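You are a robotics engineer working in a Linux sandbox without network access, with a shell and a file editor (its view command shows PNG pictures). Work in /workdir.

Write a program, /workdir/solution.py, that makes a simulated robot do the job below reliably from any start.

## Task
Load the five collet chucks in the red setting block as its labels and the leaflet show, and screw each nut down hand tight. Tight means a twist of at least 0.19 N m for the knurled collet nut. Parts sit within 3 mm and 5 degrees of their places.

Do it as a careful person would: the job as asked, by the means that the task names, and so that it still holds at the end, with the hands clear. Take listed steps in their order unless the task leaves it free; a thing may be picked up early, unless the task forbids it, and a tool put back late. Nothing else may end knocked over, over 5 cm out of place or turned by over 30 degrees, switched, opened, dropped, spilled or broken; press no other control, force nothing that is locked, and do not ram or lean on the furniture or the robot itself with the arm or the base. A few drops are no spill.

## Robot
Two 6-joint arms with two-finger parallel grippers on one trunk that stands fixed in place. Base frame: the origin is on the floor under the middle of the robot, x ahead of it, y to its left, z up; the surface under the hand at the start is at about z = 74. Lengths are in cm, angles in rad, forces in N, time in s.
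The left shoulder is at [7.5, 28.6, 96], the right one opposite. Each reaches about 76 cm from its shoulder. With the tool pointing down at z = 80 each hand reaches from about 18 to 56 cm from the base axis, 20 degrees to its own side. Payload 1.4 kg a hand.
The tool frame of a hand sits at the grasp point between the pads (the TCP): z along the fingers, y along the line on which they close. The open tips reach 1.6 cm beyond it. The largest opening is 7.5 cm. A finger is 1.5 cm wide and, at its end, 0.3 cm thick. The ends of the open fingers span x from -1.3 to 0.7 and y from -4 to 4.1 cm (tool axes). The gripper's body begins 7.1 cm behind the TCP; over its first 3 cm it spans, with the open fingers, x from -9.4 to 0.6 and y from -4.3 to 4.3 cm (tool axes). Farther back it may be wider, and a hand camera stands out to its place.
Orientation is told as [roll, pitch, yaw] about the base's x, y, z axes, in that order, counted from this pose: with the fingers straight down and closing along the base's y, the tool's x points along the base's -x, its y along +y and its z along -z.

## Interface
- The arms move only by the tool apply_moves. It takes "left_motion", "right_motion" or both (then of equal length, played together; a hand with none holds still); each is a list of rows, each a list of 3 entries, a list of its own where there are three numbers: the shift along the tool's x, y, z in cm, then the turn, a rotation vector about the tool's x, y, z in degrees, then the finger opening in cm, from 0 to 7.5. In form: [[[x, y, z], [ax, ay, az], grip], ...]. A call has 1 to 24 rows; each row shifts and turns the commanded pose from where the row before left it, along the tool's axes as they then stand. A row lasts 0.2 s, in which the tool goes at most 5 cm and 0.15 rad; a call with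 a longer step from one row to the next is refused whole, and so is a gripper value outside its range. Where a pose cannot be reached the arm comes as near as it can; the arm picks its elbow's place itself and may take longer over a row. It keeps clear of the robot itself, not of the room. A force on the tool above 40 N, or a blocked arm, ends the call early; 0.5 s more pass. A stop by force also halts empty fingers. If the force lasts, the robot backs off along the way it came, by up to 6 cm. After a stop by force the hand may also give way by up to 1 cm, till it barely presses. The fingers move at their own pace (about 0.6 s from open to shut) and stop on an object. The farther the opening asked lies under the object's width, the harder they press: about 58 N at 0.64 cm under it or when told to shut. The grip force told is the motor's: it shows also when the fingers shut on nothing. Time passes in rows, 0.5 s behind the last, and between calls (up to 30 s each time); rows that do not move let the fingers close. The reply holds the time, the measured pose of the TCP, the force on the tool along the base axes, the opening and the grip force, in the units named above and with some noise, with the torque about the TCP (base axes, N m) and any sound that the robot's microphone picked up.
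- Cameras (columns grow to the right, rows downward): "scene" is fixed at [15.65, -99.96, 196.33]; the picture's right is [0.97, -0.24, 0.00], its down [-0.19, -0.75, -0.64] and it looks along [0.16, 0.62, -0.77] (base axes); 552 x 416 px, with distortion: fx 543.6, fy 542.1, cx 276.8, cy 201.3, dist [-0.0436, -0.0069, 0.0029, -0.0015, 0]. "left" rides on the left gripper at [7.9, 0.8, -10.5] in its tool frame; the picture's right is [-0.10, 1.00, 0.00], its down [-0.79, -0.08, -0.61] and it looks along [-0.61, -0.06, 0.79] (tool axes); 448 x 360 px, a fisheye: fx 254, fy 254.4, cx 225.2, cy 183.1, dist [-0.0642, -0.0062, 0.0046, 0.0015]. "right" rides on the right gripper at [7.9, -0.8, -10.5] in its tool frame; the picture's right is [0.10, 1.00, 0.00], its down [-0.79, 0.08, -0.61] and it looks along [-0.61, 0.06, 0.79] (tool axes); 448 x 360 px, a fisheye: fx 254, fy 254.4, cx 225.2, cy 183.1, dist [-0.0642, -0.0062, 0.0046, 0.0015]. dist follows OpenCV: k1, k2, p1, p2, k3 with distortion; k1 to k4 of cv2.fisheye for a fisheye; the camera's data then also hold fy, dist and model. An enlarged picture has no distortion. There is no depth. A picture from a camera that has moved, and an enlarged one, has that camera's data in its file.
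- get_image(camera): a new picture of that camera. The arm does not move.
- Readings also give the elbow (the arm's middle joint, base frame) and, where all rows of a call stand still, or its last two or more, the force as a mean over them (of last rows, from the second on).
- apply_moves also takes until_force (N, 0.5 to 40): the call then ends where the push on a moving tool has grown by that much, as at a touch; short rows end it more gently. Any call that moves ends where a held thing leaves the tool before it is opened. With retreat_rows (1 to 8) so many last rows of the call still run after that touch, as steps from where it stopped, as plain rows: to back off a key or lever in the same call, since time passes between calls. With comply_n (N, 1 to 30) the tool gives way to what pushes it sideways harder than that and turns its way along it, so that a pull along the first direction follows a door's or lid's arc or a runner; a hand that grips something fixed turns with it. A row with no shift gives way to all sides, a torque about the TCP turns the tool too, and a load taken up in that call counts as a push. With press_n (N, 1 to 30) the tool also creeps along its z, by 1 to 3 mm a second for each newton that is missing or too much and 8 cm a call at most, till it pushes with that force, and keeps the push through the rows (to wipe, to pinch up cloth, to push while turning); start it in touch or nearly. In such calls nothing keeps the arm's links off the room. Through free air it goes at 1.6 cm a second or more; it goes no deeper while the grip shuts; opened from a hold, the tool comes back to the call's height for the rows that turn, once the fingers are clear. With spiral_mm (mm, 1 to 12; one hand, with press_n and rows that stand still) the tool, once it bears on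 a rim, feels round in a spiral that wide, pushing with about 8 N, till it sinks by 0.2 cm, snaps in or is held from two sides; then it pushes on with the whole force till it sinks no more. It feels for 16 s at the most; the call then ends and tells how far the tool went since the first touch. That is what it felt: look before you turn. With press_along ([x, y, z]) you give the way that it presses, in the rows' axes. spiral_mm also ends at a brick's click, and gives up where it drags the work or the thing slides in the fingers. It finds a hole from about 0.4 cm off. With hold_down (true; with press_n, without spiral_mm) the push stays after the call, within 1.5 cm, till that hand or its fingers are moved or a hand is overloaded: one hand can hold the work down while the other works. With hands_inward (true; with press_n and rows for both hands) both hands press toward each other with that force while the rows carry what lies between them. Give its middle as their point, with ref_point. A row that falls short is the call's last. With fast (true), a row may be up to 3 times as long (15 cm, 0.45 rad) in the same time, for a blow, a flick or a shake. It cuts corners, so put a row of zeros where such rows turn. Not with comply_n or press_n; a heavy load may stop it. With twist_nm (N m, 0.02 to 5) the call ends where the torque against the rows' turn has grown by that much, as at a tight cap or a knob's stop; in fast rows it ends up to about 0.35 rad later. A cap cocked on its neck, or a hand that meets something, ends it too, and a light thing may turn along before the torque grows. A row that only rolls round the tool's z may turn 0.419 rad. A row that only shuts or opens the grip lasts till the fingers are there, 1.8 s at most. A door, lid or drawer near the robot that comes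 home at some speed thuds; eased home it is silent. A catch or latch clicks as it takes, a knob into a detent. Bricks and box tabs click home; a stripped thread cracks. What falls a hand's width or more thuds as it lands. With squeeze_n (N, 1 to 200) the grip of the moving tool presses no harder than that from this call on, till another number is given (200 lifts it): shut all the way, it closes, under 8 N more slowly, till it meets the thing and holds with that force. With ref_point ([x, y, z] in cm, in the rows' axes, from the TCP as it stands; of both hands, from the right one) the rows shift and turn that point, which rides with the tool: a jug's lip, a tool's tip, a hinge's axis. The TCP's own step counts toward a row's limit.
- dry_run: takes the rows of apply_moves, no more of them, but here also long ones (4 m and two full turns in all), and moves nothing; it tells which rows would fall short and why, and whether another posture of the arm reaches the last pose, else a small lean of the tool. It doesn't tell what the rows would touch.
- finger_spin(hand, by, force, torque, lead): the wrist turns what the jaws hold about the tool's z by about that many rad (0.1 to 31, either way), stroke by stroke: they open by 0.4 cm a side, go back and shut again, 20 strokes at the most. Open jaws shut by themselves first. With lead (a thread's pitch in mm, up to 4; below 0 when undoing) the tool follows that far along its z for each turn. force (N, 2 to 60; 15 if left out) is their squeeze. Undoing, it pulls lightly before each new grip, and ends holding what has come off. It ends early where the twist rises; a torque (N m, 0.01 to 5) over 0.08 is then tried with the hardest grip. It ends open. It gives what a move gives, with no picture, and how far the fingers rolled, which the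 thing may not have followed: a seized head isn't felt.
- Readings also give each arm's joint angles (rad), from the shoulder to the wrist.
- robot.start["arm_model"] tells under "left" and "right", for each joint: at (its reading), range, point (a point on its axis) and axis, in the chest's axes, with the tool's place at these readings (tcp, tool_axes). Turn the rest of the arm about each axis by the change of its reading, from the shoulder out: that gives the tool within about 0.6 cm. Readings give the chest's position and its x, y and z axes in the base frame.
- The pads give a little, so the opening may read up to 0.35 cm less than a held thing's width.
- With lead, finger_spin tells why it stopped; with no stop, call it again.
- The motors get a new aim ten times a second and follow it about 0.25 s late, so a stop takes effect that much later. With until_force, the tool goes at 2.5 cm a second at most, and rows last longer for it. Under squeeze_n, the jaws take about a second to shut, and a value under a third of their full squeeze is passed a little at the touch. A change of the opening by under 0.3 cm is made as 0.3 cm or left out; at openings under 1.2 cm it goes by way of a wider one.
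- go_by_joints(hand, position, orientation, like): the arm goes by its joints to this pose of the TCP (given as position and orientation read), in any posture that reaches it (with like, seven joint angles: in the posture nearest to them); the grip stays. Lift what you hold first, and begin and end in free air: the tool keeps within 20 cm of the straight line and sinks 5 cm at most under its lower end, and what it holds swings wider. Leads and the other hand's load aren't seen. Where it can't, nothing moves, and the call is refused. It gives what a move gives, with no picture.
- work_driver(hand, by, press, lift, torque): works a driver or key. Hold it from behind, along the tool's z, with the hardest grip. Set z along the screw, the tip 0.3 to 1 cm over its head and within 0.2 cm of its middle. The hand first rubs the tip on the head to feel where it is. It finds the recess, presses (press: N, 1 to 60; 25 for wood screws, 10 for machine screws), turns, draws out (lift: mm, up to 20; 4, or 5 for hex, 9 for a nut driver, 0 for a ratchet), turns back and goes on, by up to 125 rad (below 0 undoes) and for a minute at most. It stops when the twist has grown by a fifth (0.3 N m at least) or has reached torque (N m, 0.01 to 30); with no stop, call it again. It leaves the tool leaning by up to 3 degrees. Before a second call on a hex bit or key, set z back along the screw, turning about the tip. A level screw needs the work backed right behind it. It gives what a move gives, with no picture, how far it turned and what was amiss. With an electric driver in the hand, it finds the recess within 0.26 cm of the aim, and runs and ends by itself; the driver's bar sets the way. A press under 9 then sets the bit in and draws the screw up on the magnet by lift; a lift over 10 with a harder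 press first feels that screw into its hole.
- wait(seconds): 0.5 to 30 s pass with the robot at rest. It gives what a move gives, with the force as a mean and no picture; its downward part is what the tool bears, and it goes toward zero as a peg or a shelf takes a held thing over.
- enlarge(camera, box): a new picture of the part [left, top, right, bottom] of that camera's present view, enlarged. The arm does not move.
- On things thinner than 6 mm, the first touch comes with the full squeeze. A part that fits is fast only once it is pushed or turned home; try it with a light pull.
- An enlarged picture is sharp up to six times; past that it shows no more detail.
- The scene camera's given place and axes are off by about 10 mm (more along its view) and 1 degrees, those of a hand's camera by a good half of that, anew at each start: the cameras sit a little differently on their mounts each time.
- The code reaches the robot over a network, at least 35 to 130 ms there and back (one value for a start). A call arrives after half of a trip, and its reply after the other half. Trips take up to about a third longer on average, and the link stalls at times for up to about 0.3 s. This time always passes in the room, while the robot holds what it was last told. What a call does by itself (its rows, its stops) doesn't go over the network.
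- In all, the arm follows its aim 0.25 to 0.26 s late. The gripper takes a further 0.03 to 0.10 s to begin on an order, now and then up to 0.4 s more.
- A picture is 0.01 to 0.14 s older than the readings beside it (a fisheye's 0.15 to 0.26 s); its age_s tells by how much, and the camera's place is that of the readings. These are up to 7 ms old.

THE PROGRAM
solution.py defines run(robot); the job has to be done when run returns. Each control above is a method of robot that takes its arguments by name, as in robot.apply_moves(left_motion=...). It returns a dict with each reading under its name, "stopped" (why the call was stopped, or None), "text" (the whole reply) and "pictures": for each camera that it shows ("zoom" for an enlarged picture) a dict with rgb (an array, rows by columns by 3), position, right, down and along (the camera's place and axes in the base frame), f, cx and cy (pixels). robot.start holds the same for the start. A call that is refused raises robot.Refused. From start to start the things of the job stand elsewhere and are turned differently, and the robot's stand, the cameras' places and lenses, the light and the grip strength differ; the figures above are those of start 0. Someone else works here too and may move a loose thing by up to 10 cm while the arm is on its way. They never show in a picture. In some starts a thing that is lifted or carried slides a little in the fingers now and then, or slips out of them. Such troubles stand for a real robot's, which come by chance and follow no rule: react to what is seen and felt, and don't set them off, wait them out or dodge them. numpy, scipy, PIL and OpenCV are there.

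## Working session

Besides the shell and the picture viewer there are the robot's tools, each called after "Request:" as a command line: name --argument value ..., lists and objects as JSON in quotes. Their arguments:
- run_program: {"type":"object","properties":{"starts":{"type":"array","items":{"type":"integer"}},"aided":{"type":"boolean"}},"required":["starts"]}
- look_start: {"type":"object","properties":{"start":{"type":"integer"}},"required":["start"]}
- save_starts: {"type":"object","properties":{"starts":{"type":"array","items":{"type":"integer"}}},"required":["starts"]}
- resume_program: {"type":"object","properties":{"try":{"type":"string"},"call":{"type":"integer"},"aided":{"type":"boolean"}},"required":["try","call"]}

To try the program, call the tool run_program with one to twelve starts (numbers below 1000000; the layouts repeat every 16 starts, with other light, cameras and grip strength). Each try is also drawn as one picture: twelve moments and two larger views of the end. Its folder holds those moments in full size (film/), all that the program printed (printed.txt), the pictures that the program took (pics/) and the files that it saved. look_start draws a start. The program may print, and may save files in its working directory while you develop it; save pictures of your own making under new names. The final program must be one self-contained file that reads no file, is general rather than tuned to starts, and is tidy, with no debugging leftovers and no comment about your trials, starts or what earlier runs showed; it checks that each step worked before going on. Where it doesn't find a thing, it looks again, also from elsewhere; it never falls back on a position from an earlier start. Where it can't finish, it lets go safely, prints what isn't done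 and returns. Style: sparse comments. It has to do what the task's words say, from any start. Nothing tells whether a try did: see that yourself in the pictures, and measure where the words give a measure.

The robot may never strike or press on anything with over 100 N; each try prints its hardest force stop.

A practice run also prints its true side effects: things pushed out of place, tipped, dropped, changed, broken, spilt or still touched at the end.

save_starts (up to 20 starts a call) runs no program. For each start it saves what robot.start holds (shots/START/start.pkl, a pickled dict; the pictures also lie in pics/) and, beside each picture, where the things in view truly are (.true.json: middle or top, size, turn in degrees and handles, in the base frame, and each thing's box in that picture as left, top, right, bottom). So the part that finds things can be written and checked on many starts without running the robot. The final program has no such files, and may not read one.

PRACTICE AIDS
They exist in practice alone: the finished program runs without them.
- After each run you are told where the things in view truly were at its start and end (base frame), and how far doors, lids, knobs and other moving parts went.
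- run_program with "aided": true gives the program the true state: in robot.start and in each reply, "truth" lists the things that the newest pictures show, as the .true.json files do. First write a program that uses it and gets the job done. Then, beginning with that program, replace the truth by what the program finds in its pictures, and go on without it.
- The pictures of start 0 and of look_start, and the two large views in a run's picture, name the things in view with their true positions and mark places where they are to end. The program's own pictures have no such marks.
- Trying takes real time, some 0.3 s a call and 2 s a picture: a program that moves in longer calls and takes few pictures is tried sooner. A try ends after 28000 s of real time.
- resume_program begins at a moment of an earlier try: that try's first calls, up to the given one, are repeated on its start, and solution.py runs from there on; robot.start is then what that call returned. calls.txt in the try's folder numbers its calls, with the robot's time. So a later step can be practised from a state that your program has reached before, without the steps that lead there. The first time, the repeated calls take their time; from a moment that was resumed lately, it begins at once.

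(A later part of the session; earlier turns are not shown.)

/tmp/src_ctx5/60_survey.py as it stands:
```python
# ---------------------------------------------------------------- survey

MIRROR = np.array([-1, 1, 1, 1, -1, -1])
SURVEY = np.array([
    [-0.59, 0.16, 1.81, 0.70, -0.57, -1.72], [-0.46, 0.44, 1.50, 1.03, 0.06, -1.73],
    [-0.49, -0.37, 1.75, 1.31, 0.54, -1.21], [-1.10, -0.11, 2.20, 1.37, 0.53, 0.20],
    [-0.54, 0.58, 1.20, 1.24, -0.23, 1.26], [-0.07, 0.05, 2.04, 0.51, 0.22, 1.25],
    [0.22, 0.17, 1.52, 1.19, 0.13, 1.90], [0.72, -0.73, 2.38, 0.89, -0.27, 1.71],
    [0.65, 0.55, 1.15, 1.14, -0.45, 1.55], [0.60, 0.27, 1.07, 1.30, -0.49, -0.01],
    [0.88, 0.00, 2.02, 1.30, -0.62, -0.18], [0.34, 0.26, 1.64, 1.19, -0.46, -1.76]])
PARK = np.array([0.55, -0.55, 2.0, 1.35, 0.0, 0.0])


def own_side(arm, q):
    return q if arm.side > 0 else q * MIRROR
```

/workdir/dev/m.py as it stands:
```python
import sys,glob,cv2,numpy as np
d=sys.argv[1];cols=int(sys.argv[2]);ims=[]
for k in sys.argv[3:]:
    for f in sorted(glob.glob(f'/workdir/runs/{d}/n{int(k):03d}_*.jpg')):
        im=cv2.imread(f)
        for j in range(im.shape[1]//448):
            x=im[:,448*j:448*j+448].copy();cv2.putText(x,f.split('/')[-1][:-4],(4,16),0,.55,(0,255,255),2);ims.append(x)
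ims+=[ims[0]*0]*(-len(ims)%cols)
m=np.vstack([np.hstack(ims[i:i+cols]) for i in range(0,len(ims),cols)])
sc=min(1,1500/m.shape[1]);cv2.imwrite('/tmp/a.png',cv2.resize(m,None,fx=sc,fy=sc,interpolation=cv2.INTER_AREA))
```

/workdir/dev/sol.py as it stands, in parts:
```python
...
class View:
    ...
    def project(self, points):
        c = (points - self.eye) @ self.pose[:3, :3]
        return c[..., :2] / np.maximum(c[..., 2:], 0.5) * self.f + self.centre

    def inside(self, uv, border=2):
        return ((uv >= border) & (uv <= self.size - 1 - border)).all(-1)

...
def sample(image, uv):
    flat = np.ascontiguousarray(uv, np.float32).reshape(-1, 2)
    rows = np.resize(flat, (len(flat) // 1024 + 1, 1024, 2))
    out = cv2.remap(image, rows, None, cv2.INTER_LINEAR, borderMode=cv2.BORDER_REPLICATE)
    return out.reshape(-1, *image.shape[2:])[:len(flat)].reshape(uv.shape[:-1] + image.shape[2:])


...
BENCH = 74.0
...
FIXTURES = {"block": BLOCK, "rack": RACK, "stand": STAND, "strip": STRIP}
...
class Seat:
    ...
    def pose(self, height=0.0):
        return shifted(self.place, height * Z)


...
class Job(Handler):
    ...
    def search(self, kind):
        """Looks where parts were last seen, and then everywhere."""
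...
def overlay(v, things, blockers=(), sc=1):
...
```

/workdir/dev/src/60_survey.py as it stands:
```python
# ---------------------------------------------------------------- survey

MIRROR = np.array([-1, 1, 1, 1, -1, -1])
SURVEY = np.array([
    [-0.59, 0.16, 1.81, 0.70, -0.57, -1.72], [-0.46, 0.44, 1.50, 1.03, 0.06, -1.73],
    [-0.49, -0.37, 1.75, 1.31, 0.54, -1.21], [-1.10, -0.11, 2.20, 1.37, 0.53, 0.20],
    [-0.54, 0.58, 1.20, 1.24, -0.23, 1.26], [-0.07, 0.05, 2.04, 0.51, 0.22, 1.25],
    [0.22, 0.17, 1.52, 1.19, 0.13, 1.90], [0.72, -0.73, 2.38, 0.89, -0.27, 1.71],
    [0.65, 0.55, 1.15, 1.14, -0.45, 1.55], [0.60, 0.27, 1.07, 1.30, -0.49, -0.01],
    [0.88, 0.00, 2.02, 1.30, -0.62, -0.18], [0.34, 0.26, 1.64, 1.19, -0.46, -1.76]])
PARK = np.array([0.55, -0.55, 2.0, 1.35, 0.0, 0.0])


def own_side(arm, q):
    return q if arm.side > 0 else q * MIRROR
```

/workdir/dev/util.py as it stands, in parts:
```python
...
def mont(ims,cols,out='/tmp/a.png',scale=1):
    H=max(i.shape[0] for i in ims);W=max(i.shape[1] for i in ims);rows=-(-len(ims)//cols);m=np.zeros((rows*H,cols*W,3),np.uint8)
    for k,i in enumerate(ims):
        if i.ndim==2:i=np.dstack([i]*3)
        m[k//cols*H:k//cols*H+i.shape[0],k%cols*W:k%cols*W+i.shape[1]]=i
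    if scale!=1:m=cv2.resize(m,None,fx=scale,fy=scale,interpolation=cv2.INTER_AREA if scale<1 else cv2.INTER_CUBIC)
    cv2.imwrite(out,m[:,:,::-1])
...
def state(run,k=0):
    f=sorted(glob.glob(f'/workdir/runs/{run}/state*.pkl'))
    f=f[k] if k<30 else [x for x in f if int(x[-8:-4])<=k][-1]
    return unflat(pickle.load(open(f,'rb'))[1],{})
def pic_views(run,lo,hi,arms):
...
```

View /tmp/a.png

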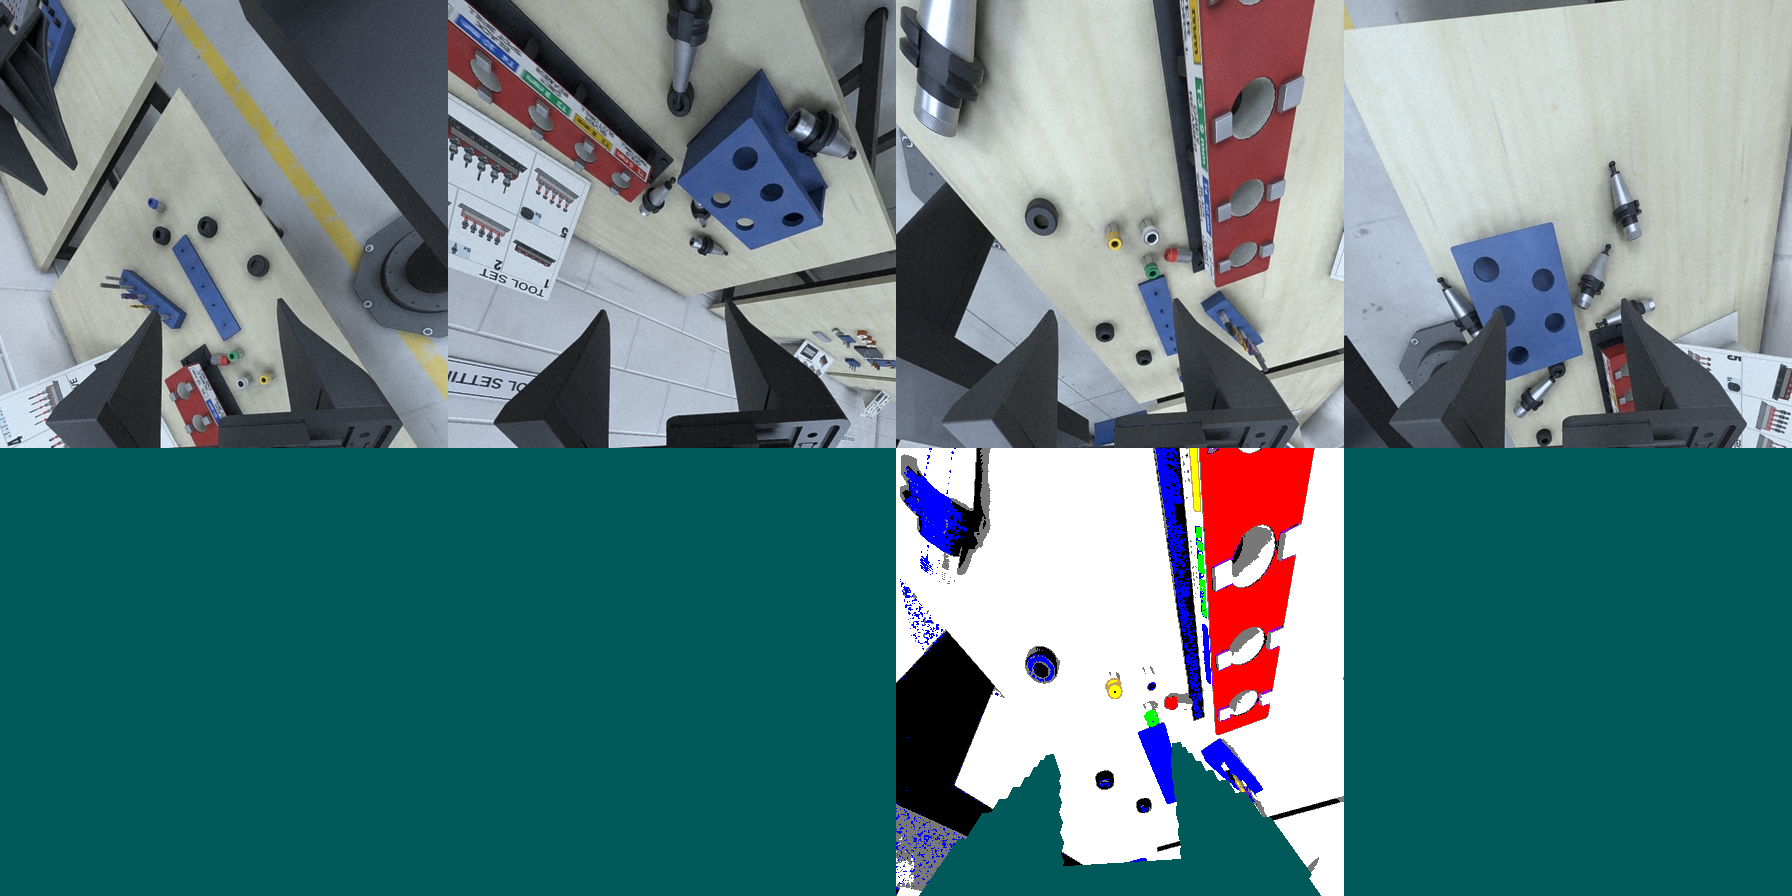

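```bash
cd /workdir/dev; cat > q.py <<'E'
from util import *
run='022_start72';st=state(run);V=pic_views(run,3,38,st['arms'])
L=[v for v in V if v.arm.name=='left']
ims=[]
for v in L[:8]:
    im=overlay(v,[t for t in st['things'] if t.kind in FIXTURES])
    spots = np.mgrid[30:71:1.5, -55:55:1.5, BENCH:BENCH + 1].reshape(3, -1).T
    uv = v.project(spots);uv=uv[v.inside(uv) & (uv[:, 1] < 300) & ((spots - v.eye) @ v.pose[:3, 2] > 3)]
    print(len(uv),np.median(sample(v.rgb,uv),axis=0) if len(uv) else '')
    for u in uv: cv2.circle(im,tuple(np.int32(u)),0,(255,0,0))
    ims.append(im)
mont(ims,4)
E
python3 q.py; cat src/30_calib.py | sed -n 1,192p | grep -nE "^def |^class |^[A-Z_, ]+ =" ; grep -n "SURVEY\b" -A14 src/60_survey.py | head -30
```

```text
680 [167. 171. 162.]
542 [157.5 162.  155.5]
888 [103.  94. 132.]
639 [ 88. 116. 172.]
597 [186. 192. 184.]
419 [ 88. 115. 160.]
338 [167.5 172.5 176. ]
364 [ 95.5 110.  166. ]
3:FACINGS = (np.array([[0.0, -1, 0], [-1, 0, 0], [0, 0, -1]]).T,
5:FINGERTIP = np.array([0.62, 0.14, 1.55])
6:ARM_SPREAD = np.r_[np.radians([0.5, 0.6, 0.6, 2.3, 1.6, 2.5]), [0.55] * 3, np.radians([0.6] * 3),
8:VIEW_SPREAD = np.r_[[0.025] * 3, [0.001] * 3]
11:def brightest(views):
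16:def fingertips(views):
30:def features(view, mask):
59:def pair_up(a, b, view_a, view_b, slack):
75:def find_tracks(views, found, slack):
96:def across(rays):
101:def camera_rates(view):
112:def adjust(views, arms, tracks, tips, scales, heights=()):
178:def calibrate(views, arms):
4:SURVEY = np.array([
5-    [-0.59, 0.16, 1.81, 0.70, -0.57, -1.72], [-0.46, 0.44, 1.50, 1.03, 0.06, -1.73],
6-    [-0.49, -0.37, 1.75, 1.31, 0.54, -1.21], [-1.10, -0.11, 2.20, 1.37, 0.53, 0.20],
7-    [-0.54, 0.58, 1.20, 1.24, -0.23, 1.26], [-0.07, 0.05, 2.04, 0.51, 0.22, 1.25],
8-    [0.22, 0.17, 1.52, 1.19, 0.13, 1.90], [0.72, -0.73, 2.38, 0.89, -0.27, 1.71],
9-    [0.65, 0.55, 1.15, 1.14, -0.45, 1.55], [0.60, 0.27, 1.07, 1.30, -0.49, -0.01],
10-    [0.88, 0.00, 2.02, 1.30, -0.62, -0.18], [0.34, 0.26, 1.64, 1.19, -0.46, -1.76]])
11-PARK = np.array([0.55, -0.55, 2.0, 1.35, 0.0, 0.0])
12-
13-
14-def own_side(arm, q):
15-    return q if arm.side > 0 else q * MIRROR
16-
17-
```

View /tmp/a.png

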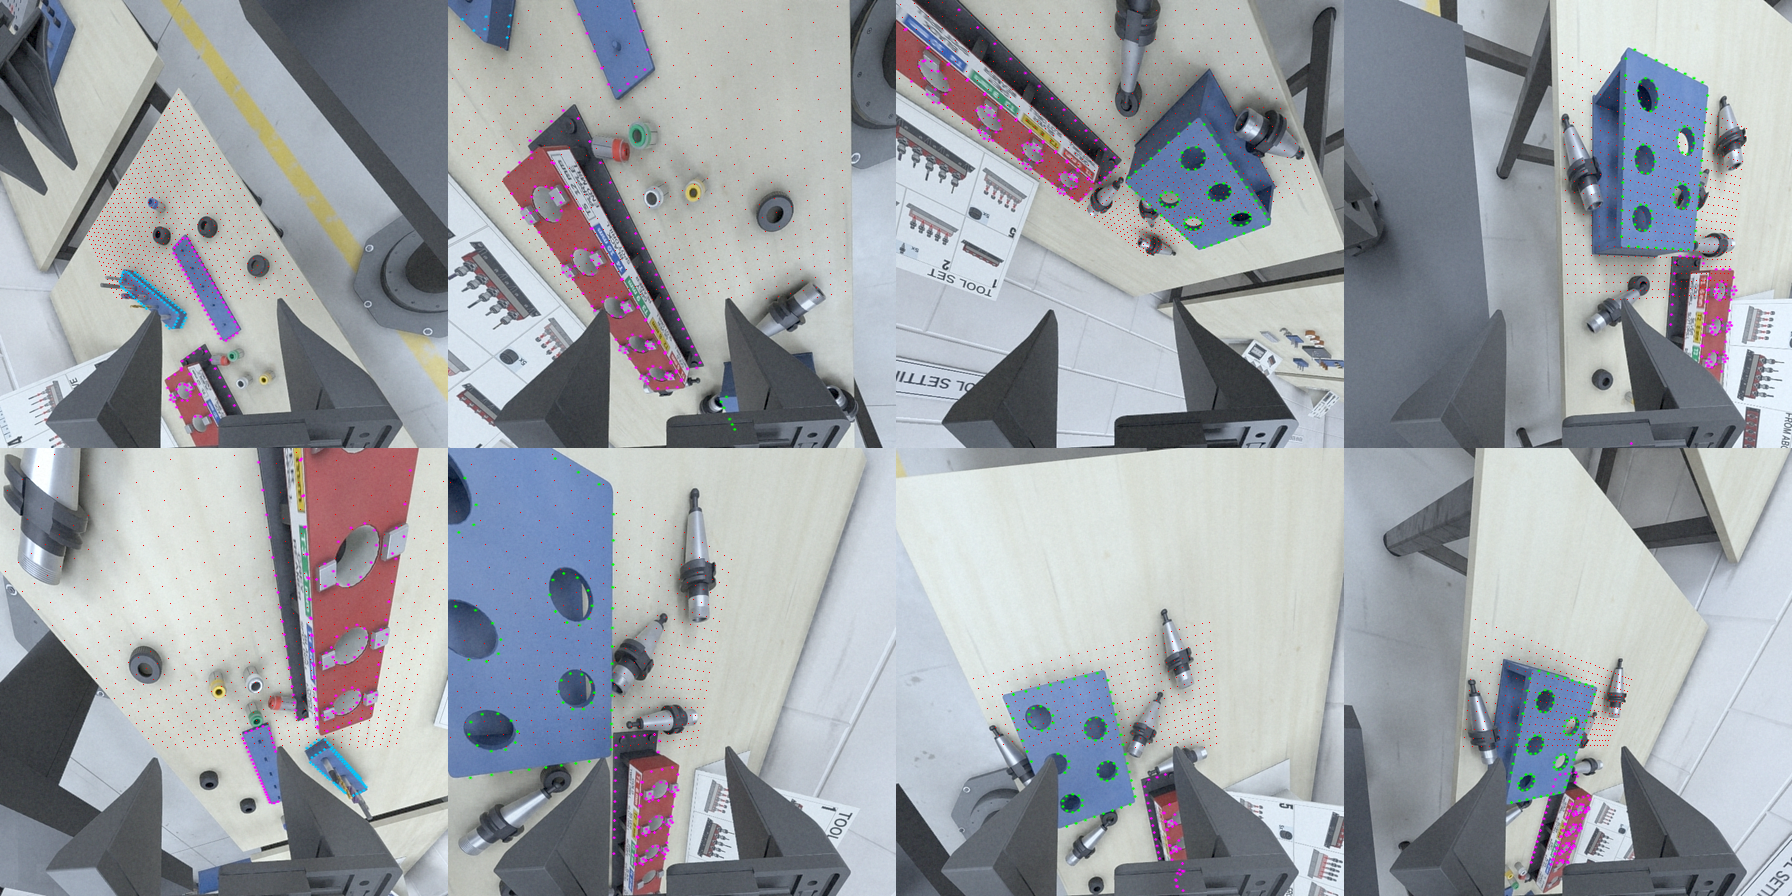

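```bash
cd /workdir/dev; cat ed.py | head -30; awk '/MOVE cutter/{f=1} f' ../runs/022_start64/log.txt | grep -v SAVED | cut -c1-190 | sed -n 1,125p | grep -vE "guide|watch"
```

```text
def sub(f,a,b,n=1):
    import glob
    p=glob.glob('/workdir/dev/src/'+f+'*')[0];s=open(p).read();assert s.count(a)>=1,(f,a);assert n==0 or s.count(a)==1,('many',f,a);open(p,'w').write(s.replace(a,b))
def redo(f,name,new):
    """replace a whole def (top-level or method) by name"""
    import glob,re
    p=glob.glob('/workdir/dev/src/'+f+'*')[0];s=open(p).read()
    m=re.search(r'^( *)def %s\(.*?\n(?=\n*(?:\1\S|\S|\Z))'%name,s,re.S|re.M);assert m,name
    open(p,'w').write(s[:m.start()]+new.strip('\n')+'\n'*bool(new.strip())+s[m.end():])
[500 t768 r1379 c58] MOVE cutter9@[ 48.1 -45.4  79.7] right 0.12 to 9 [51.25 -9.92 85.  ] 5.67 20.00
[503 t778 r1389 c58] n100_pregrasp 0.75 [-0.04 -0.3   0.04]
[506 t780 r1393 c58] n101_pregrasp 0.90 [ 0.09 -0.02  0.05]
[509 t784 r1400 c58] closed 0.76 0.90 [ 0.03 -0.03  0.06  0.   -0.    0.  ]
[513 t789 r1419 c59] n103_hold 0.88 [-0.23  0.19 -0.09] [ 0.17 -0.07  0.  ]
[516 t793 r1430 c59] steer 2 [-0.07  0.05  0.11] [0.29 0.49 0.  ]
[518 t793 r1434 c59] n105_hold 0.94 [ 0.05 -0.03 -0.05] [0.23 0.21 0.  ]
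[519 t795 r1438 c59] steer 0 [-0.03  0.   -0.15] [ 0.52 -0.16  0.  ]
[520 t796 r1442 c59] steer 0 [ 0.    0.   -0.04] [ 0.46 -0.02  0.  ]
[521 t797 r1446 c59] steer 0 [-0.02 -0.01  0.05] [ 0.52 -0.17  0.  ]
[526 t801 r1460 c59] n106_locate 0.82 0.78 [ 0.03 -0.03  0.11] [-0.    0.01  1.  ]
[526 t801 r1460 c60] MOVE cutter12@[ 47.9 -41.4  78.6] right 0.12 to 12 [ 51.28 -22.72  85.  ] 5.67 20.00
[528 t806 r1467 c60] n107_pregrasp 0.63 [-0.07 -0.03  0.04]
[531 t808 r1470 c60] n108_pregrasp 0.63 [-0.02  0.06  0.03]
[534 t812 r1474 c60] closed 1.06 1.20 [-0.02  0.01 -0.02  0.    0.   -0.  ]
[539 t823 r1498 c62] n110_hold 0.80 [0.17 0.08 0.04] [-2.02 -0.1   0.01]
[542 t827 r1506 c62] steer 2 [-0.08 -0.06 -0.37] [0.28 0.03 0.  ]
[544 t827 r1512 c62] n112_hold 0.81 [ 0.09 -0.01 -0.05] [ 0.41 -0.06 -0.01]
[547 t830 r1519 c62] steer 2 [ 0.08 -0.01  0.02] [-0.19 -0.03  0.  ]
[549 t830 r1523 c62] n114_hold 0.83 [-0.07  0.03 -0.06] [ 0.18 -0.02  0.  ]
[550 t831 r1527 c62] steer 0 [-0.06 -0.   -0.1 ] [-0.28 -0.36  0.  ]
[551 t832 r1530 c62] steer 0 [-0.    0.02  0.15] [-0.36 -0.28  0.  ]
[552 t834 r1534 c62] steer 0 [-0.01  0.02  0.03] [-0.37 -0.29  0.  ]
[557 t837 r1545 c62] n115_locate 0.74 0.69 [ 0.04 -0.    0.01] [-0.01  0.    1.  ]
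[557 t837 r1545 c63] MOVE cutter10@[ 47.3 -33.4  78.4] right 0.12 to 10 [ 51.27 -16.32  85.  ] 5.67 20.00
[559 t843 r1551 c63] n116_pregrasp 0.84 [ 0.11 -0.02 -0.01]
[561 t844 r1554 c63] n117_pregrasp 0.86 [ 0.02 -0.01  0.  ]
[565 t849 r1558 c63] closed 0.85 1.00 [ 0.   -0.   -0.01  0.   -0.    0.  ]
[569 t855 r1578 c63] n119_hold 0.94 [0.01 0.09 0.04] [-0.02 -0.02  0.  ]
[572 t859 r1587 c63] steer 2 [0.1  0.14 0.34] [-0.02  0.2   0.  ]
[574 t859 r1592 c63] n121_hold 0.89 [-0.04  0.06 -0.01] [ 0.07  0.05 -0.  ]
[577 t862 r1598 c63] steer 2 [-0.04  0.03 -0.1 ] [ 0.14 -0.02  0.  ]
[579 t862 r1601 c63] n123_hold 0.91 [-0.01  0.03 -0.02] [ 0.02  0.07 -0.  ]
[580 t863 r1603 c63] steer 0 [ 0.02 -0.07  0.08] [0.12 0.03 0.  ]
[581 t864 r1606 c63] steer 0 [ 0.05 -0.06  0.26] [0.1  0.05 0.  ]
[582 t866 r1608 c63] steer 0 [ 0.05 -0.06 -0.07] [0.06 0.13 0.  ]
[587 t870 r1616 c64] n124_locate 0.84 0.79 [ 0.02 -0.02  0.02] [0. 0. 1.]
[587 t870 r1617 c64] MOVE cutter6@[ 47.6 -37.4  79.1] right 0.29 to 6 [51.22  2.88 85.  ] 5.60 30.00
[589 t874 r1624 c64] n125_pregrasp 0.77 [ 0.01 -0.09 -0.01]
[591 t875 r1628 c64] n126_pregrasp 0.79 [ 0.05  0.09 -0.01]
[595 t880 r1636 c64] closed 0.46 0.60 [-0.06 -0.08  0.06  0.   -0.   -0.  ]
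[601 t894 r1677 c65] n128_hold 0.90 [0.02 0.02 0.08] [ 0.39 -0.46  0.  ]
[604 t898 r1687 c65] steer 2 [-0.01  0.15 -0.07] [0.08 0.09 0.  ]
[606 t898 r1690 c65] n130_hold 0.93 [-0.02  0.02 -0.04] [ 0.13  0.08 -0.  ]
[609 t901 r1694 c65] steer 2 [-0.1  -0.02  0.16] [ 0.07 -0.16  0.  ]
[611 t901 r1697 c65] n132_hold 0.89 [-0.06 -0.01 -0.13] [-0.39  0.36 -0.  ]
[612 t902 r1698 c65] steer 0 [ 0.02 -0.02  0.18] [ 0.45 -0.28  0.  ]
[614 t902 r1700 c65] n134_hold 0.83 [ 0.01 -0.02 -0.13] [ 0.08 -0.17  0.  ]
[616 t905 r1704 c65] steer 1 [-0.08 -0.09 -0.25] [ 0.24 -0.06  0.  ]
[617 t906 r1706 c65] steer 0 [-0.04 -0.08  0.35] [ 0.16 -0.13  0.  ]
[619 t908 r1713 c65] steer 1 [-0.01 -0.07 -0.1 ] [ 0.24 -0.28  0.  ]
[624 t913 r1729 c66] n135_locate 0.84 0.76 [ 0.   -0.    0.07] [-0. -0.  1.]
[624 t913 r1729 c66] MOVE cutter8@[ 48.4 -49.4  78.1] right 0.33 to 8 [51.24 -3.52 85.  ] 5.30 30.00
[626 t918 r1738 c66] n136_pregrasp 0.77 [-0.43 -0.02  0.01]
[628 t919 r1743 c66] n137_pregrasp 0.82 [0.27 0.06 0.05]
[634 t926 r1754 c66] closed 0.67 0.80 [ 0.02  0.1   0.05 -0.    0.   -0.01]
[638 t932 r1778 c67] n139_hold 0.82 [0.27 0.11 0.15] [-0.83 -0.98  0.  ]
[641 t936 r1788 c67] steer 2 [ 0.01 -0.01  0.06] [0.38 0.11 0.  ]
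[643 t936 r1794 c67] n141_hold 0.76 [-0.09 -0.09 -0.04] [ 1.    0.94 -0.01]
[646 t940 r1799 c67] steer 2 [ 0.1  -0.01  0.02] [-0.25  0.07  0.  ]
[648 t940 r1802 c67] n143_hold 0.91 [ 0.11 -0.02 -0.1 ] [-0.29 -0.44  0.  ]
[651 t942 r1804 c67] steer 2 [-0.09  0.01  0.04] [-0.29  0.56  0.  ]
[653 t942 r1807 c67] n145_hold 0.89 [ 0.   -0.   -0.02] [ 0.04  0.06 -0.  ]
[654 t944 r1808 c67] steer 0 [-0.03  0.03  0.2 ] [-0.3   0.53  0.  ]
[655 t945 r1810 c67] steer 0 [0.03 0.02 0.07] [-0.22  0.52  0.  ]
[656 t946 r1812 c67] steer 0 [0.03 0.01 0.02] [-0.21  0.53  0.  ]
[661 t950 r1819 c68] n146_locate 0.84 0.63 [-0.01  0.06  1.06] [ 0.   -0.02  1.  ]
[661 t950 r1819 c68] TROUBLE the cutter is not home
[661 t950 r1819 c68] MOVE cutter8@[51.2 -3.5 89.7] right 0.34 to 8 [51.24 -3.52 85.  ] 5.30 30.00
[663 t952 r1822 c68] n147_pregrasp 0.69 [-0.2  -0.15  0.02]
[667 t956 r1826 c68] n148_pregrasp 0.64 [-0.31  0.   -0.02]
[673 t962 r1834 c68] closed 0.67 0.80 [ 0.03 -0.02  0.11  0.    0.   -0.  ]
[677 t965 r1847 c69] n150_hold 0.61 [-0.19  0.16 -0.3 ] [ 0.62 -0.24  0.  ]
[680 t969 r1858 c69] steer 2 [0.2  0.11 0.3 ] [-0.88  0.85  0.  ]
[682 t969 r1863 c69] n152_hold 0.64 [-0.11 -0.04  0.1 ] [-0.05  0.31  0.  ]
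[685 t973 r1871 c69] steer 2 [0.17 0.04 0.33] [-0.35  0.43  0.  ]
[687 t973 r1873 c69] n154_hold 0.63 [-0.05  0.04  0.02] [ 0.12 -0.11 -0.01]
[690 t977 r1878 c69] steer 2 [0.11 0.09 0.28] [-0.12  0.59  0.  ]
[692 t977 r1881 c69] n156_hold 0.57 [ 0.01 -0.    0.02] [-0.02 -0.24  0.  ]
[695 t980 r1887 c69] steer 2 [0.13 0.1  0.23] [-0.25  1.02  0.  ]
[697 t980 r1892 c69] n158_hold 0.61 [-0.01 -0.    0.05] [0.25 0.17 0.01]
[700 t983 r1901 c69] steer 2 [0.11 0.12 0.24] [-0.28  0.43  0.  ]
[702 t986 r1908 c69] steer 1 [0.15 0.13 1.13] [-0.71  1.11  0.  ]
[705 t989 r1921 c69] n160_hold 0.57 [ 0.06 -0.06 -0.09] [ 0.07 -2.95  0.04]
[708 t993 r1930 c69] steer 2 [0.15 0.11 0.37] [-0.36  0.89  0.  ]
[710 t993 r1936 c70] n162_hold 0.59 [-0.05  0.   -0.1 ] [-0.12  2.85 -0.04]
[713 t996 r1944 c70] steer 2 [0.09 0.1  0.22] [-0.55  0.97  0.  ]
[715 t996 r1951 c70] n164_hold 0.64 [-0.    0.    0.07] [-0.15  0.22 -0.01]
[718 t1000 r1958 c70] steer 2 [0.14 0.04 0.23] [0.24 0.42 0.  ]
[720 t1000 r1962 c70] n166_hold 0.57 [-0.03  0.08  0.08] [ 0.31 -0.16 -0.01]
[723 t1003 r1966 c70] steer 2 [0.11 0.19 0.29] [-0.21  0.56  0.  ]
[725 t1003 r1968 c70] n168_hold 0.56 [ 0.01 -0.07  0.02] [-0.25 -0.06  0.01]
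[728 t1006 r1974 c70] steer 2 [0.11 0.14 0.25] [-0.56  0.72  0.  ]
```

```bash
cd /workdir/dev; awk '/n168_hold/{f=1} f' ../runs/022_start64/log.txt | grep -v SAVED | cut -c1-170 | grep -vE "guide|watch" | sed -n 12,50p; python3 m.py 022_start64 2 145 146 150 168
```

```text
[753 t1025 r2045 c71] n178_hold 0.63 [ 0.01 -0.    0.04] [-0.16 -0.11 -0.  ]
[756 t1028 r2051 c71] steer 2 [0.07 0.07 0.15] [0.06 0.63 0.  ]
[758 t1031 r2055 c71] steer 1 [0.12 0.12 1.08] [-0.48  1.24  0.  ]
[761 t1033 r2062 c71] n180_hold 0.63 [ 0.03  0.09 -0.02] [-0.23 -0.32 -0.02]
[764 t1037 r2068 c71] steer 2 [0.12 0.14 0.33] [-0.5   0.56  0.  ]
[766 t1037 r2073 c71] n182_hold 0.62 [-0.04  0.07  0.09] [ 0.24  0.36 -0.01]
[769 t1041 r2080 c71] steer 2 [0.15 0.14 0.37] [-0.71  0.51  0.  ]
[771 t1041 r2084 c71] n184_hold 0.58 [-0.05  0.06 -0.05] [-0.09 -0.25 -0.01]
[774 t1044 r2091 c71] steer 2 [0.12 0.18 0.26] [-0.58  0.82  0.  ]
[776 t1044 r2095 c71] n186_hold 0.60 [-0.03  0.03 -0.02] [0.33 0.13 0.  ]
[779 t1047 r2102 c71] steer 2 [0.18 0.06 0.2 ] [-0.24  0.52  0.  ]
[781 t1047 r2108 c73] n188_hold 0.81 [ 0.75  0.14 -0.67] [-0.81 -0.12 -0.05]
[784 t1052 r2120 c73] steer 2 [-2.27 -1.76 -1.84] [ 4.2  -5.61  0.  ]
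[786 t1056 r2128 c73] steer 1 [-1.13 -0.86 -0.89] [ 1.78 -2.49  0.  ]
[788 t1059 r2134 c73] steer 1 [-0.79 -0.78  0.16] [ 1.3  -1.15  0.  ]
[793 t1064 r2143 c73] n189_locate 0.84 0.30 [-0.06 -0.07  0.05] [0.02 0.01 1.  ]
[796 t1068 r2151 c74] n190_locate 0.85 0.34 [ 0.07  0.06 -0.31] [ 0.01 -0.01  1.  ]
[799 t1073 r2161 c75] n191_locate 0.81 0.38 [-0.14  0.1   0.74] [-0.01  0.01  1.  ]
[799 t1073 r2161 c75] TROUBLE the cutter is not in its seat
[805 t1084 r2183 c75] n192_inspect [51.24 -3.52 76.  ] (cutter8@[ 48.  -45.4  78. ]) (0.34) () ()
[805 t1084 r2183 c75] MOVE cutter8@[ 48.  -45.4  78. ] right 1.36 to 8 [51.24 -3.52 85.  ] 5.68 40.00
[807 t1090 r2191 c76] n193_pregrasp 0.65 [-0.3  -0.21  0.  ]
[811 t1093 r2197 c76] n194_pregrasp 0.63 [ 0.13 -0.   -0.  ]
[816 t1100 r2206 c76] closed 0.00 0.80 [-0.1  -0.13  0.22  0.01  0.    0.  ]
[819 t1104 r2210 c76] TROUBLE the cutter is not between the fingers
[825 t1111 r2221 c77] n195_inspect [ 47.84 -45.64  76.  ] (cutter8@[ 42.8 -42.9  74.4]) (0.47) () ()
[825 t1111 r2223 c79] MOVE nut@[ 32.3 -35.3  75.2] right 2.62 to None [39.69 -2.56 74.  ] 2.07 10.00
[827 t1118 r2229 c79] n196_pregrasp 0.76 [ 0.07 -0.07  0.  ]
[831 t1121 r2233 c79] n197_pregrasp 0.77 [ 0.07 -0.05  0.02]
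[836 t1127 r2238 c80] closed 3.40 3.50 [-0.03 -0.17  0.15  0.01 -0.    0.  ]
[841 t1140 r2265 c80] n198_hold 0.74 [-0.03  0.11 -0.02] [ 0.36 -0.05 -0.  ]
[842 t1142 r2268 c80] steer 0 [0.21 0.2  0.15] [-0.13  0.36  0.  ]
[843 t1143 r2270 c80] steer 0 [0.   0.03 0.14] [-0.14  0.37  0.  ]
[847 t1146 r2280 c80] TROUBLE no hand can take the cutter
[847 t1146 r2280 c81] TROUBLE no hand can take the cutter
[847 t1146 r2281 c81] TROUBLE no hand can take the cutter
[847 t1146 r2282 c82] TROUBLE no hand can take the cutter
[847 t1146 r2282 c82] TROUBLE no hand can take the cutter
[847 t1146 r2283 c83] TROUBLE no hand can take the cutter
```

View /tmp/a.png

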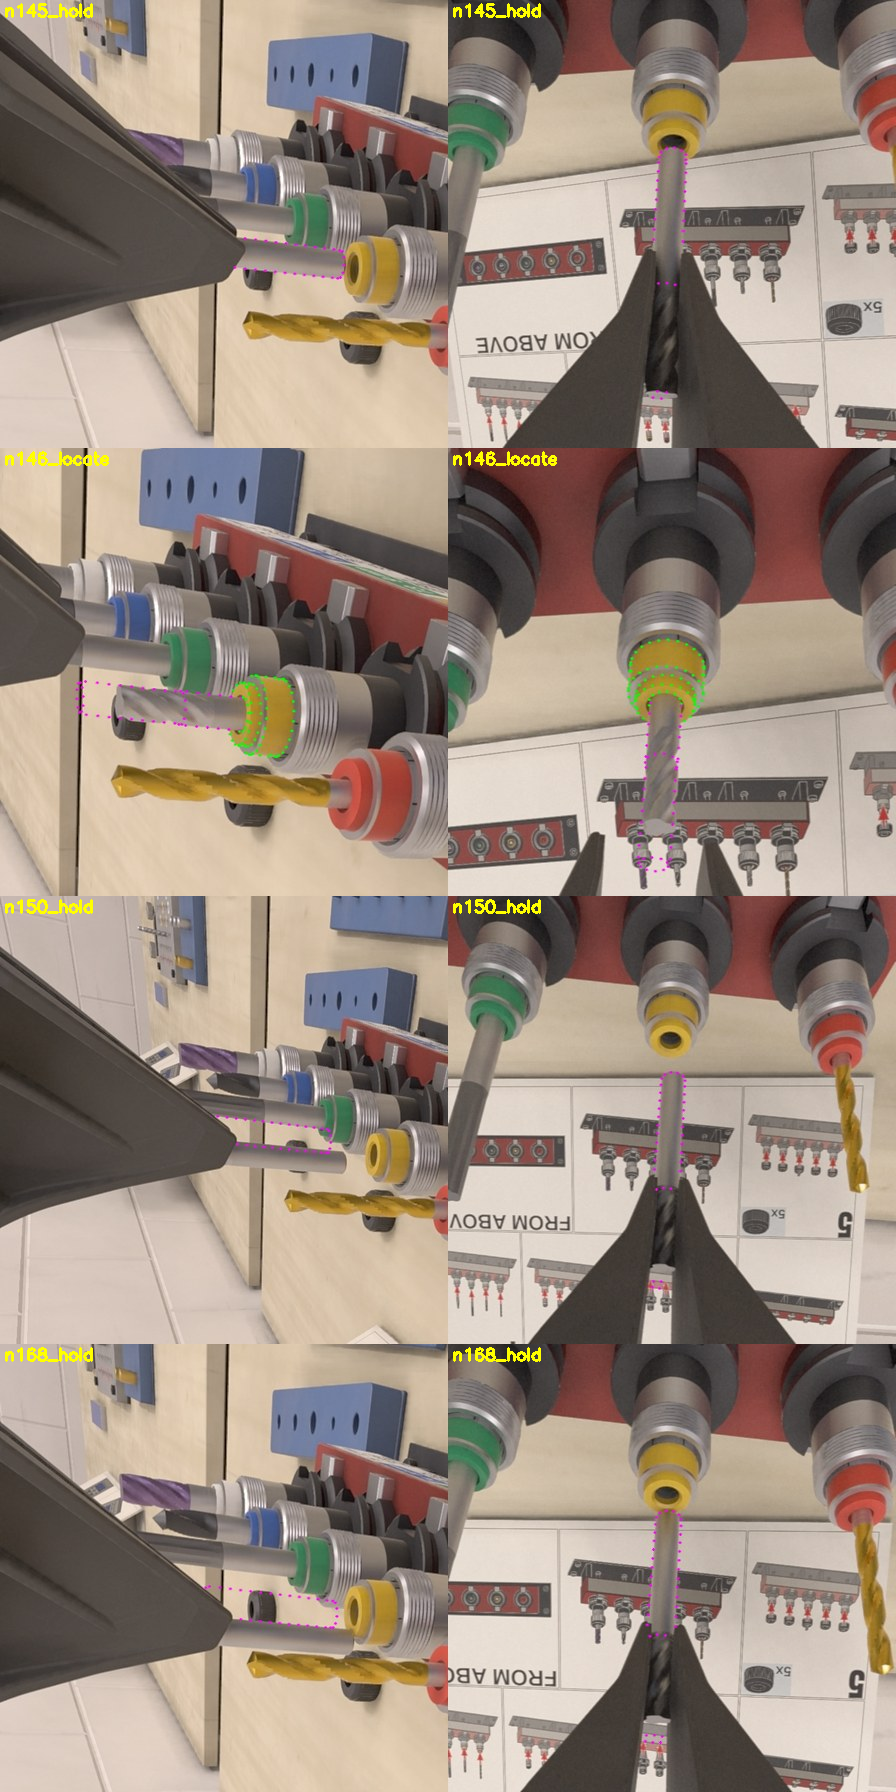

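```bash
cd /workdir/dev; cat > q.py <<'E'
import re,glob,collections,numpy as np
H=collections.defaultdict(list);HM=collections.defaultdict(list)
for f in sorted(glob.glob('/workdir/runs/02[02]_start*/log.txt')):
    kind=None;last=''
    for l in open(f):
        m=re.search(r'MOVE ([a-z]+)',l)
        if m: kind=m[1];mv=l.strip()[:120]
        m=re.search(r'n(\d+)_locate (\S+) (\S+) \[(.*?)\] \[(.*?)\]',l)
        if m and kind in('collet','cutter'):
            h=float(m[4].split()[2]);H[kind].append((h,float(m[3])))
            if abs(h)>0.25 or float(m[3])<0.55: print('LOC',f[14:25],kind,m[0])
        m=re.search(r'n(\d+)_hold (\S+)',l)
        if m: HM[kind].append(float(m[2]))
        if 'TROUBLE' in l and 'left the tool' in l: print('SLIP',f[14:25],mv,'|',last[:60])
        if 'call' not in l: last=l
for k in H: print(k,len(H[k]),np.percentile(H[k],[5,25,50,75,95],axis=0).round(2).T)
for k in HM: print('hold',k,len(HM[k]),np.percentile(HM[k],[2,5,10,25,50,75]).round(2))
E
python3 q.py; cat src/26_hand.py
```

```text
LOC 020_start34 cutter n117_locate 0.70 0.75 [-0.01  0.02  0.31] [ 0.01 -0.01  1.  ]
LOC 020_start34 cutter n123_locate 0.67 0.63 [-0.    0.03  0.5 ] [ 0. -0.  1.]
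SLIP 020_start34 [691 t970 r1801 c76] MOVE nut@[ 36.5 -18.7  75.1] right 0.60 to 12 [ 56.66 -12.12  87.1 ] 1.94 30.00 | [783 t1182 r2137 c78] twist 0.85 -108.00 -102.28 0.76 [-0.1 
SLIP 020_start36 [842 t1325 r2287 c87] MOVE nut@[34.5  9.2 75. ] left 0.75 to 6 [56.69 13.2  87.1 ] 1.94 30.00 | [947 t1542 r2638 c89] twist 0.38 -108.00 -82.99 0.96 [ 6.  -
LOC 020_start37 collet n106_locate 0.83 0.49 [-0.05 -0.    0.1 ] [0.01 0.   1.  ]
LOC 020_start38 cutter n151_locate 0.77 0.57 [0.02 0.02 2.04] [0. 0. 1.]
SLIP 020_start39 [72 t127 r334 c36] MOVE chuck@[42.5  1.7 76.1] left 1.34 to None [45.9   5.18 76.3 ] 10.30 110.00 | [80 t142 r349 c37] closed 2.57 2.72 [-0.03  0.1  -0.07 -0.  
SLIP 020_start41 [972 t1465 r2583 c97] MOVE nut@[ 35.6 -22.5  75.1] left 0.64 to 6 [55.92  7.7  87.1 ] 1.94 30.00 | [1088 t1700 r3001 c100] twist 0.31 -108.00 -94.76 0.94 [1.1 
SLIP 020_start44 [379 t616 r1198 c57] MOVE collet10@[ 65.2 -19.5  75.8] right 0.76 to 10 [56.26 -1.78 85.  ] 3.29 30.00 | [384 t625 r1209 c57] closed 1.81 1.95 [ 0.04 -0.05 -0.03  0.
LOC 020_start45 cutter n094_locate 0.74 0.68 [-0.04  0.01  0.35] [0. 0. 1.]
SLIP 020_start45 [624 t825 r1608 c79] MOVE nut@[ 56.3 -43.4  75.1] right 0.41 to 12 [ 50.42 -13.    87.1 ] 2.01 20.00 | [631 t837 r1623 c79] closed 3.36 3.50 [ 0.03 -0.1   0.03  0.
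SLIP 022_start62 [956 t1336 r2683 c76] MOVE nut@[ 41.7 -12.7  75.1] left 0.56 to 6 [55.75 12.35 87.1 ] 1.94 30.00 | [1060 t1571 r3276 c78] twist 0.19 -50.42 -42.78 0.59 [0.3 2.
LOC 022_start63 collet n226_locate 0.47 0.50 [-0.1  -0.13  0.13] [ 0.   -0.02  1.  ]
LOC 022_start63 cutter n295_locate 0.31 0.24 [ 0.01  0.07 -0.03] [-0.01 -0.    1.  ]
LOC 022_start63 cutter n296_locate 0.35 0.29 [-0.11  0.03  0.61] [0.01 0.01 1.  ]
LOC 022_start63 cutter n297_locate 0.38 0.30 [ 0.03  0.04 -0.07] [-0.01 -0.    1.  ]
LOC 022_start64 cutter n146_locate 0.84 0.63 [-0.01  0.06  1.06] [ 0.   -0.02  1.  ]
LOC 022_start64 cutter n189_locate 0.84 0.30 [-0.06 -0.07  0.05] [0.02 0.01 1.  ]
LOC 022_start64 cutter n190_locate 0.85 0.34 [ 0.07  0.06 -0.31] [ 0.01 -0.01  1.  ]
LOC 022_start64 cutter n191_locate 0.81 0.38 [-0.14  0.1   0.74] [-0.01  0.01  1.  ]
SLIP 022_start65 [157 t240 r512 c36] MOVE chuck@[26.7 19.9 76.2] left 2.59 to None [32.7  -4.38 76.3 ] 8.45 90.00 | [167 t254 r530 c36] closed 4.54 4.55 [-0.14  0.01  0.03 -0. 
SLIP 022_start65 [912 t1313 r2562 c90] MOVE nut@[37.6 15.9 75. ] left 0.52 to 8 [51.37 15.98 87.1 ] 2.01 20.00 | [921 t1324 r2573 c90] closed 3.35 3.50 [-0.08  0.04 -0.03  0
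SLIP 022_start66 [1043 t1410 r2771 c78] MOVE nut@[ 36.6 -18.7  75.1] left 0.57 to 6 [56.57 13.5  87.1 ] 1.94 30.00 | [1152 t1642 r3433 c80] twist 0.44 -50.42 -32.82 0.82 [ 4.7 -
LOC 022_start67 collet n205_locate 0.57 0.51 [-0.14 -0.11  1.14] [-0.01 -0.    1.  ]
SLIP 022_start68 [88 t153 r318 c34] MOVE chuck@[47.1 10.8 75.9] right 1.53 to 12 [ 56.92 -12.42  74.75] 8.89 30.00 | [96 t169 r338 c34] closed 4.54 4.55 [-0.1   0.    0.08  0.  
SLIP 022_start68 [514 t876 r1518 c73] MOVE chuck@[50.4 25.  76.2] left 10.64 to None [50.84 43.19 76.3 ] 11.17 112.68 | [523 t889 r1541 c73] closed 2.56 2.76 [ 0.19  0.05 -0.1  -0.
SLIP 022_start68 [588 t992 r1753 c82] MOVE chuck@[41.9 58.6 75.8] left 2.41 to 8 [56.78  6.78 74.75] 8.15 80.00 | [600 t1012 r1775 c82] closed 4.54 4.55 [-0.03  0.03  0.15 -0
SLIP 022_start71 [1980 t3130 r5590 c108] MOVE nut@[ 67.5 -21.1  75. ] right 0.91 to 9 [55.99 -4.91 87.1 ] 1.84 40.00 | [2119 t3403 r5958 c111] twist 0.56 -50.42 -47.80 0.87 [0.5 0
SLIP 022_start75 [428 t639 r1189 c46] MOVE collet12@[ 38.2 -32.4  75. ] right 2.88 to None [ 47.97 -55.4   74.97] 2.87 76.58 | [438 t653 r1206 c46] closed 1.80 2.07 [-0.07  0.06  0.1  -0.
collet 102 [[0.02 0.04 0.05 0.08 0.11]
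 [0.72 0.82 0.86 0.9  0.93]]
cutter 99 [[-0.03  0.02  0.04  0.08  0.36]
 [ 0.38  0.68  0.76  0.8   0.86]]
hold nut 454 [0.5  0.55 0.57 0.63 0.68 0.72]
hold chuck 394 [0.51 0.54 0.58 0.64 0.69 0.76]
hold collet 583 [0.56 0.59 0.63 0.71 0.81 0.87]
hold cutter 450 [0.6  0.64 0.74 0.83 0.87 0.91]
# ---------------------------------------------------------------- the robot's own shape

FINGER_ROWS = [(1.45, -0.5, 0.3), (0.8, -1.0, 0.48), (0, -1.75, 0.65), (-1, -2.7, 0.9), (-2, -3.6, 1.25),
               (-3, -4.4, 1.65), (-4.1, -5.8, 2.1), (-5.7, -9.2, 2.4)]
FINGER_BALLS = np.array([(x, t / 2, z, t / 2 + 0.05 * (1.45 - z)) for z, back, t in FINGER_ROWS
                         for x in np.linspace(back + t / 2, 0.65 - t / 2, int((0.65 - back - t) / max(0.6, t)) + 2)])
BODY_BALLS = np.array([(x, y, -8.4, 2.0) for x in np.linspace(-8.3, -0.5, 4) for y in (-3.2, -1.1, 1.1, 3.2)]
                      + [(-4.4, 0, z, 3.7) for z in (-11.5, -14.5, -17.5)]
                      + [(x, 0, -12.6, 1.3) for x in (0.5, 2.5, 4.5, 6.5)] + [(8.5, y, -12, 2.1) for y in (-0.7, 0.7)])
HAND_BALLS = np.vstack([FINGER_BALLS, FINGER_BALLS * [1, -1, 1, 1], BODY_BALLS])
OPENING = np.outer(np.repeat([0.5, -0.5, 0], [len(FINGER_BALLS), len(FINGER_BALLS), len(BODY_BALLS)]), [0, 1, 0, 0])
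FINGERS = {side: Shape(boxes=[span((back - 0.4, 0.75), sorted((-0.05 * side, (t + 0.15) * side)), (z - 0.3 - t / 2, z + 0.1 + t / 3))
                              for z, back, t in FINGER_ROWS] + [span((-9.4, 0.6), sorted((-4 * side, 2.5 * side)), (-9.5, -6.3))])
           for side in (-1, 1)}
HAND = Shape(boxes=[span((-9.4, 0.6), 4.4, (-9.5, -7.1)), span((-7.3, -1.5), 2.9, (-20, -9.5)),
                    span((7, 10), 2, (-13.5, -10.3)), span((-2, 8), 0.6, (-13.2, -12))])
LINKS = [Shape(boxes=[span(x, 3.4, (-3.4, length + 3.4))]) for x, length in ((3.4, UPPER), ((-8, 3.4), FORE), ((-10.5, 3.4), WRIST))]
TRUNK = Thing("trunk", Shape(boxes=[span((-8, 16.2), 44.3, (79.8, 86)), span((-12, -1), 5, (86, 190))]
                             + [span((1, 11), (y - 5, y + 5), (86, 100)) for y in (-30, 30)]), frame())


def hand_balls(width):
    """Balls (x, y, z, r) that make up a hand, in the tool's frame."""
    return HAND_BALLS + np.multiply.outer(width, OPENING)


def part_balls(part, hold):
    """Balls that make up a part, which has this pose in the tool's frame."""
    z, r = part.shape.outline.T
    heights = np.linspace(0.5, part.shape.length - 0.5, int(part.shape.length / 0.8) + 1)
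    return np.c_[carry(hold, np.outer(heights, Z)), [r[abs(z - h) < abs(z - h).min() + 0.9].max() for h in heights]]


def arm_balls(arm, q, balls):
    """Middles and radii of the balls of a whole arm, with these riding on its tool."""
    p, axes, tool = arm.chain(q)
    _, shoulder, elbow, wrist, hand, _ = np.moveaxis(p, -2, 0)
    tube = (turn(axes[..., 2, :] * BEND) @ unit(wrist - elbow)[..., None])[..., 0]
    links = [elbow + t * (shoulder - elbow) for t in (0, 0.15, 0.3)] + [wrist - d * tube for d in range(0, 25, 4)]
    links += [hand + t * (wrist - hand) + d * axes[..., 4, :] for t in (0, 0.6) for d in (0, 4, 7.5)]
    radii = np.pad(balls[..., 3], [(0, 0)] * (balls.ndim - 2) + [(0, len(links))], constant_values=4.4)
    return np.concatenate([carry(tool, balls[..., :3]), np.stack(links, -2)], -2), radii


def finger_things(tool, width):
    return [Thing("finger", FINGERS[side], tool @ frame(pos=side * width / 2 * Y)) for side in (-1, 1)]


def arm_things(arm, q=None):
    """An arm as things that are in the way of the other one."""
    p, axes, tool = arm.chain(arm.true_joints() if q is None else q)
    ways, side = unit(np.diff(p[1:5], axis=0)), axes[1]
    links = [Thing("link", shape, frame(np.stack([np.cross(side, way), side, way], 1), at)) for shape, at, way in zip(LINKS, p[1:], ways)]
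    return finger_things(tool, arm.width) + [Thing("hand", HAND, tool)] + links


def clearance(points, radii, things, most, floor=BENCH):
    """The least gap, up to some most, between each set of balls and the bench or these things."""
    flat, radii = points.reshape(-1, 3), np.broadcast_to(radii, points.shape[:-1]).ravel()
    if not len(flat):
        return np.zeros(points.shape[:-2])
    room, reach = np.minimum(flat[:, 2] - radii - floor, most), radii + most
    low, high = np.ascontiguousarray(flat.T) - reach, np.ascontiguousarray(flat.T) + reach
    first, last = low.min(1), high.max(1)
    for thing in things:
        a, b = thing.bounds
        if (a < last).all() and (b > first).all():
            near = np.nonzero((low[2] < b[2]) & (high[1] > a[1]) & (low[1] < b[1]) & (high[0] > a[0]) & (low[0] < b[0]))[0]
            near = near[box_distance((flat[near] - thing.pose[:3, 3]) @ thing.pose[:3, :3], thing.shape.hull) < radii[near] + np.maximum(room[near], 0)]
            if len(near):
                room[near] = np.minimum(room[near], thing.distance(flat[near]) - radii[near])
    return room.reshape(points.shape[:-1]).min(-1)
```

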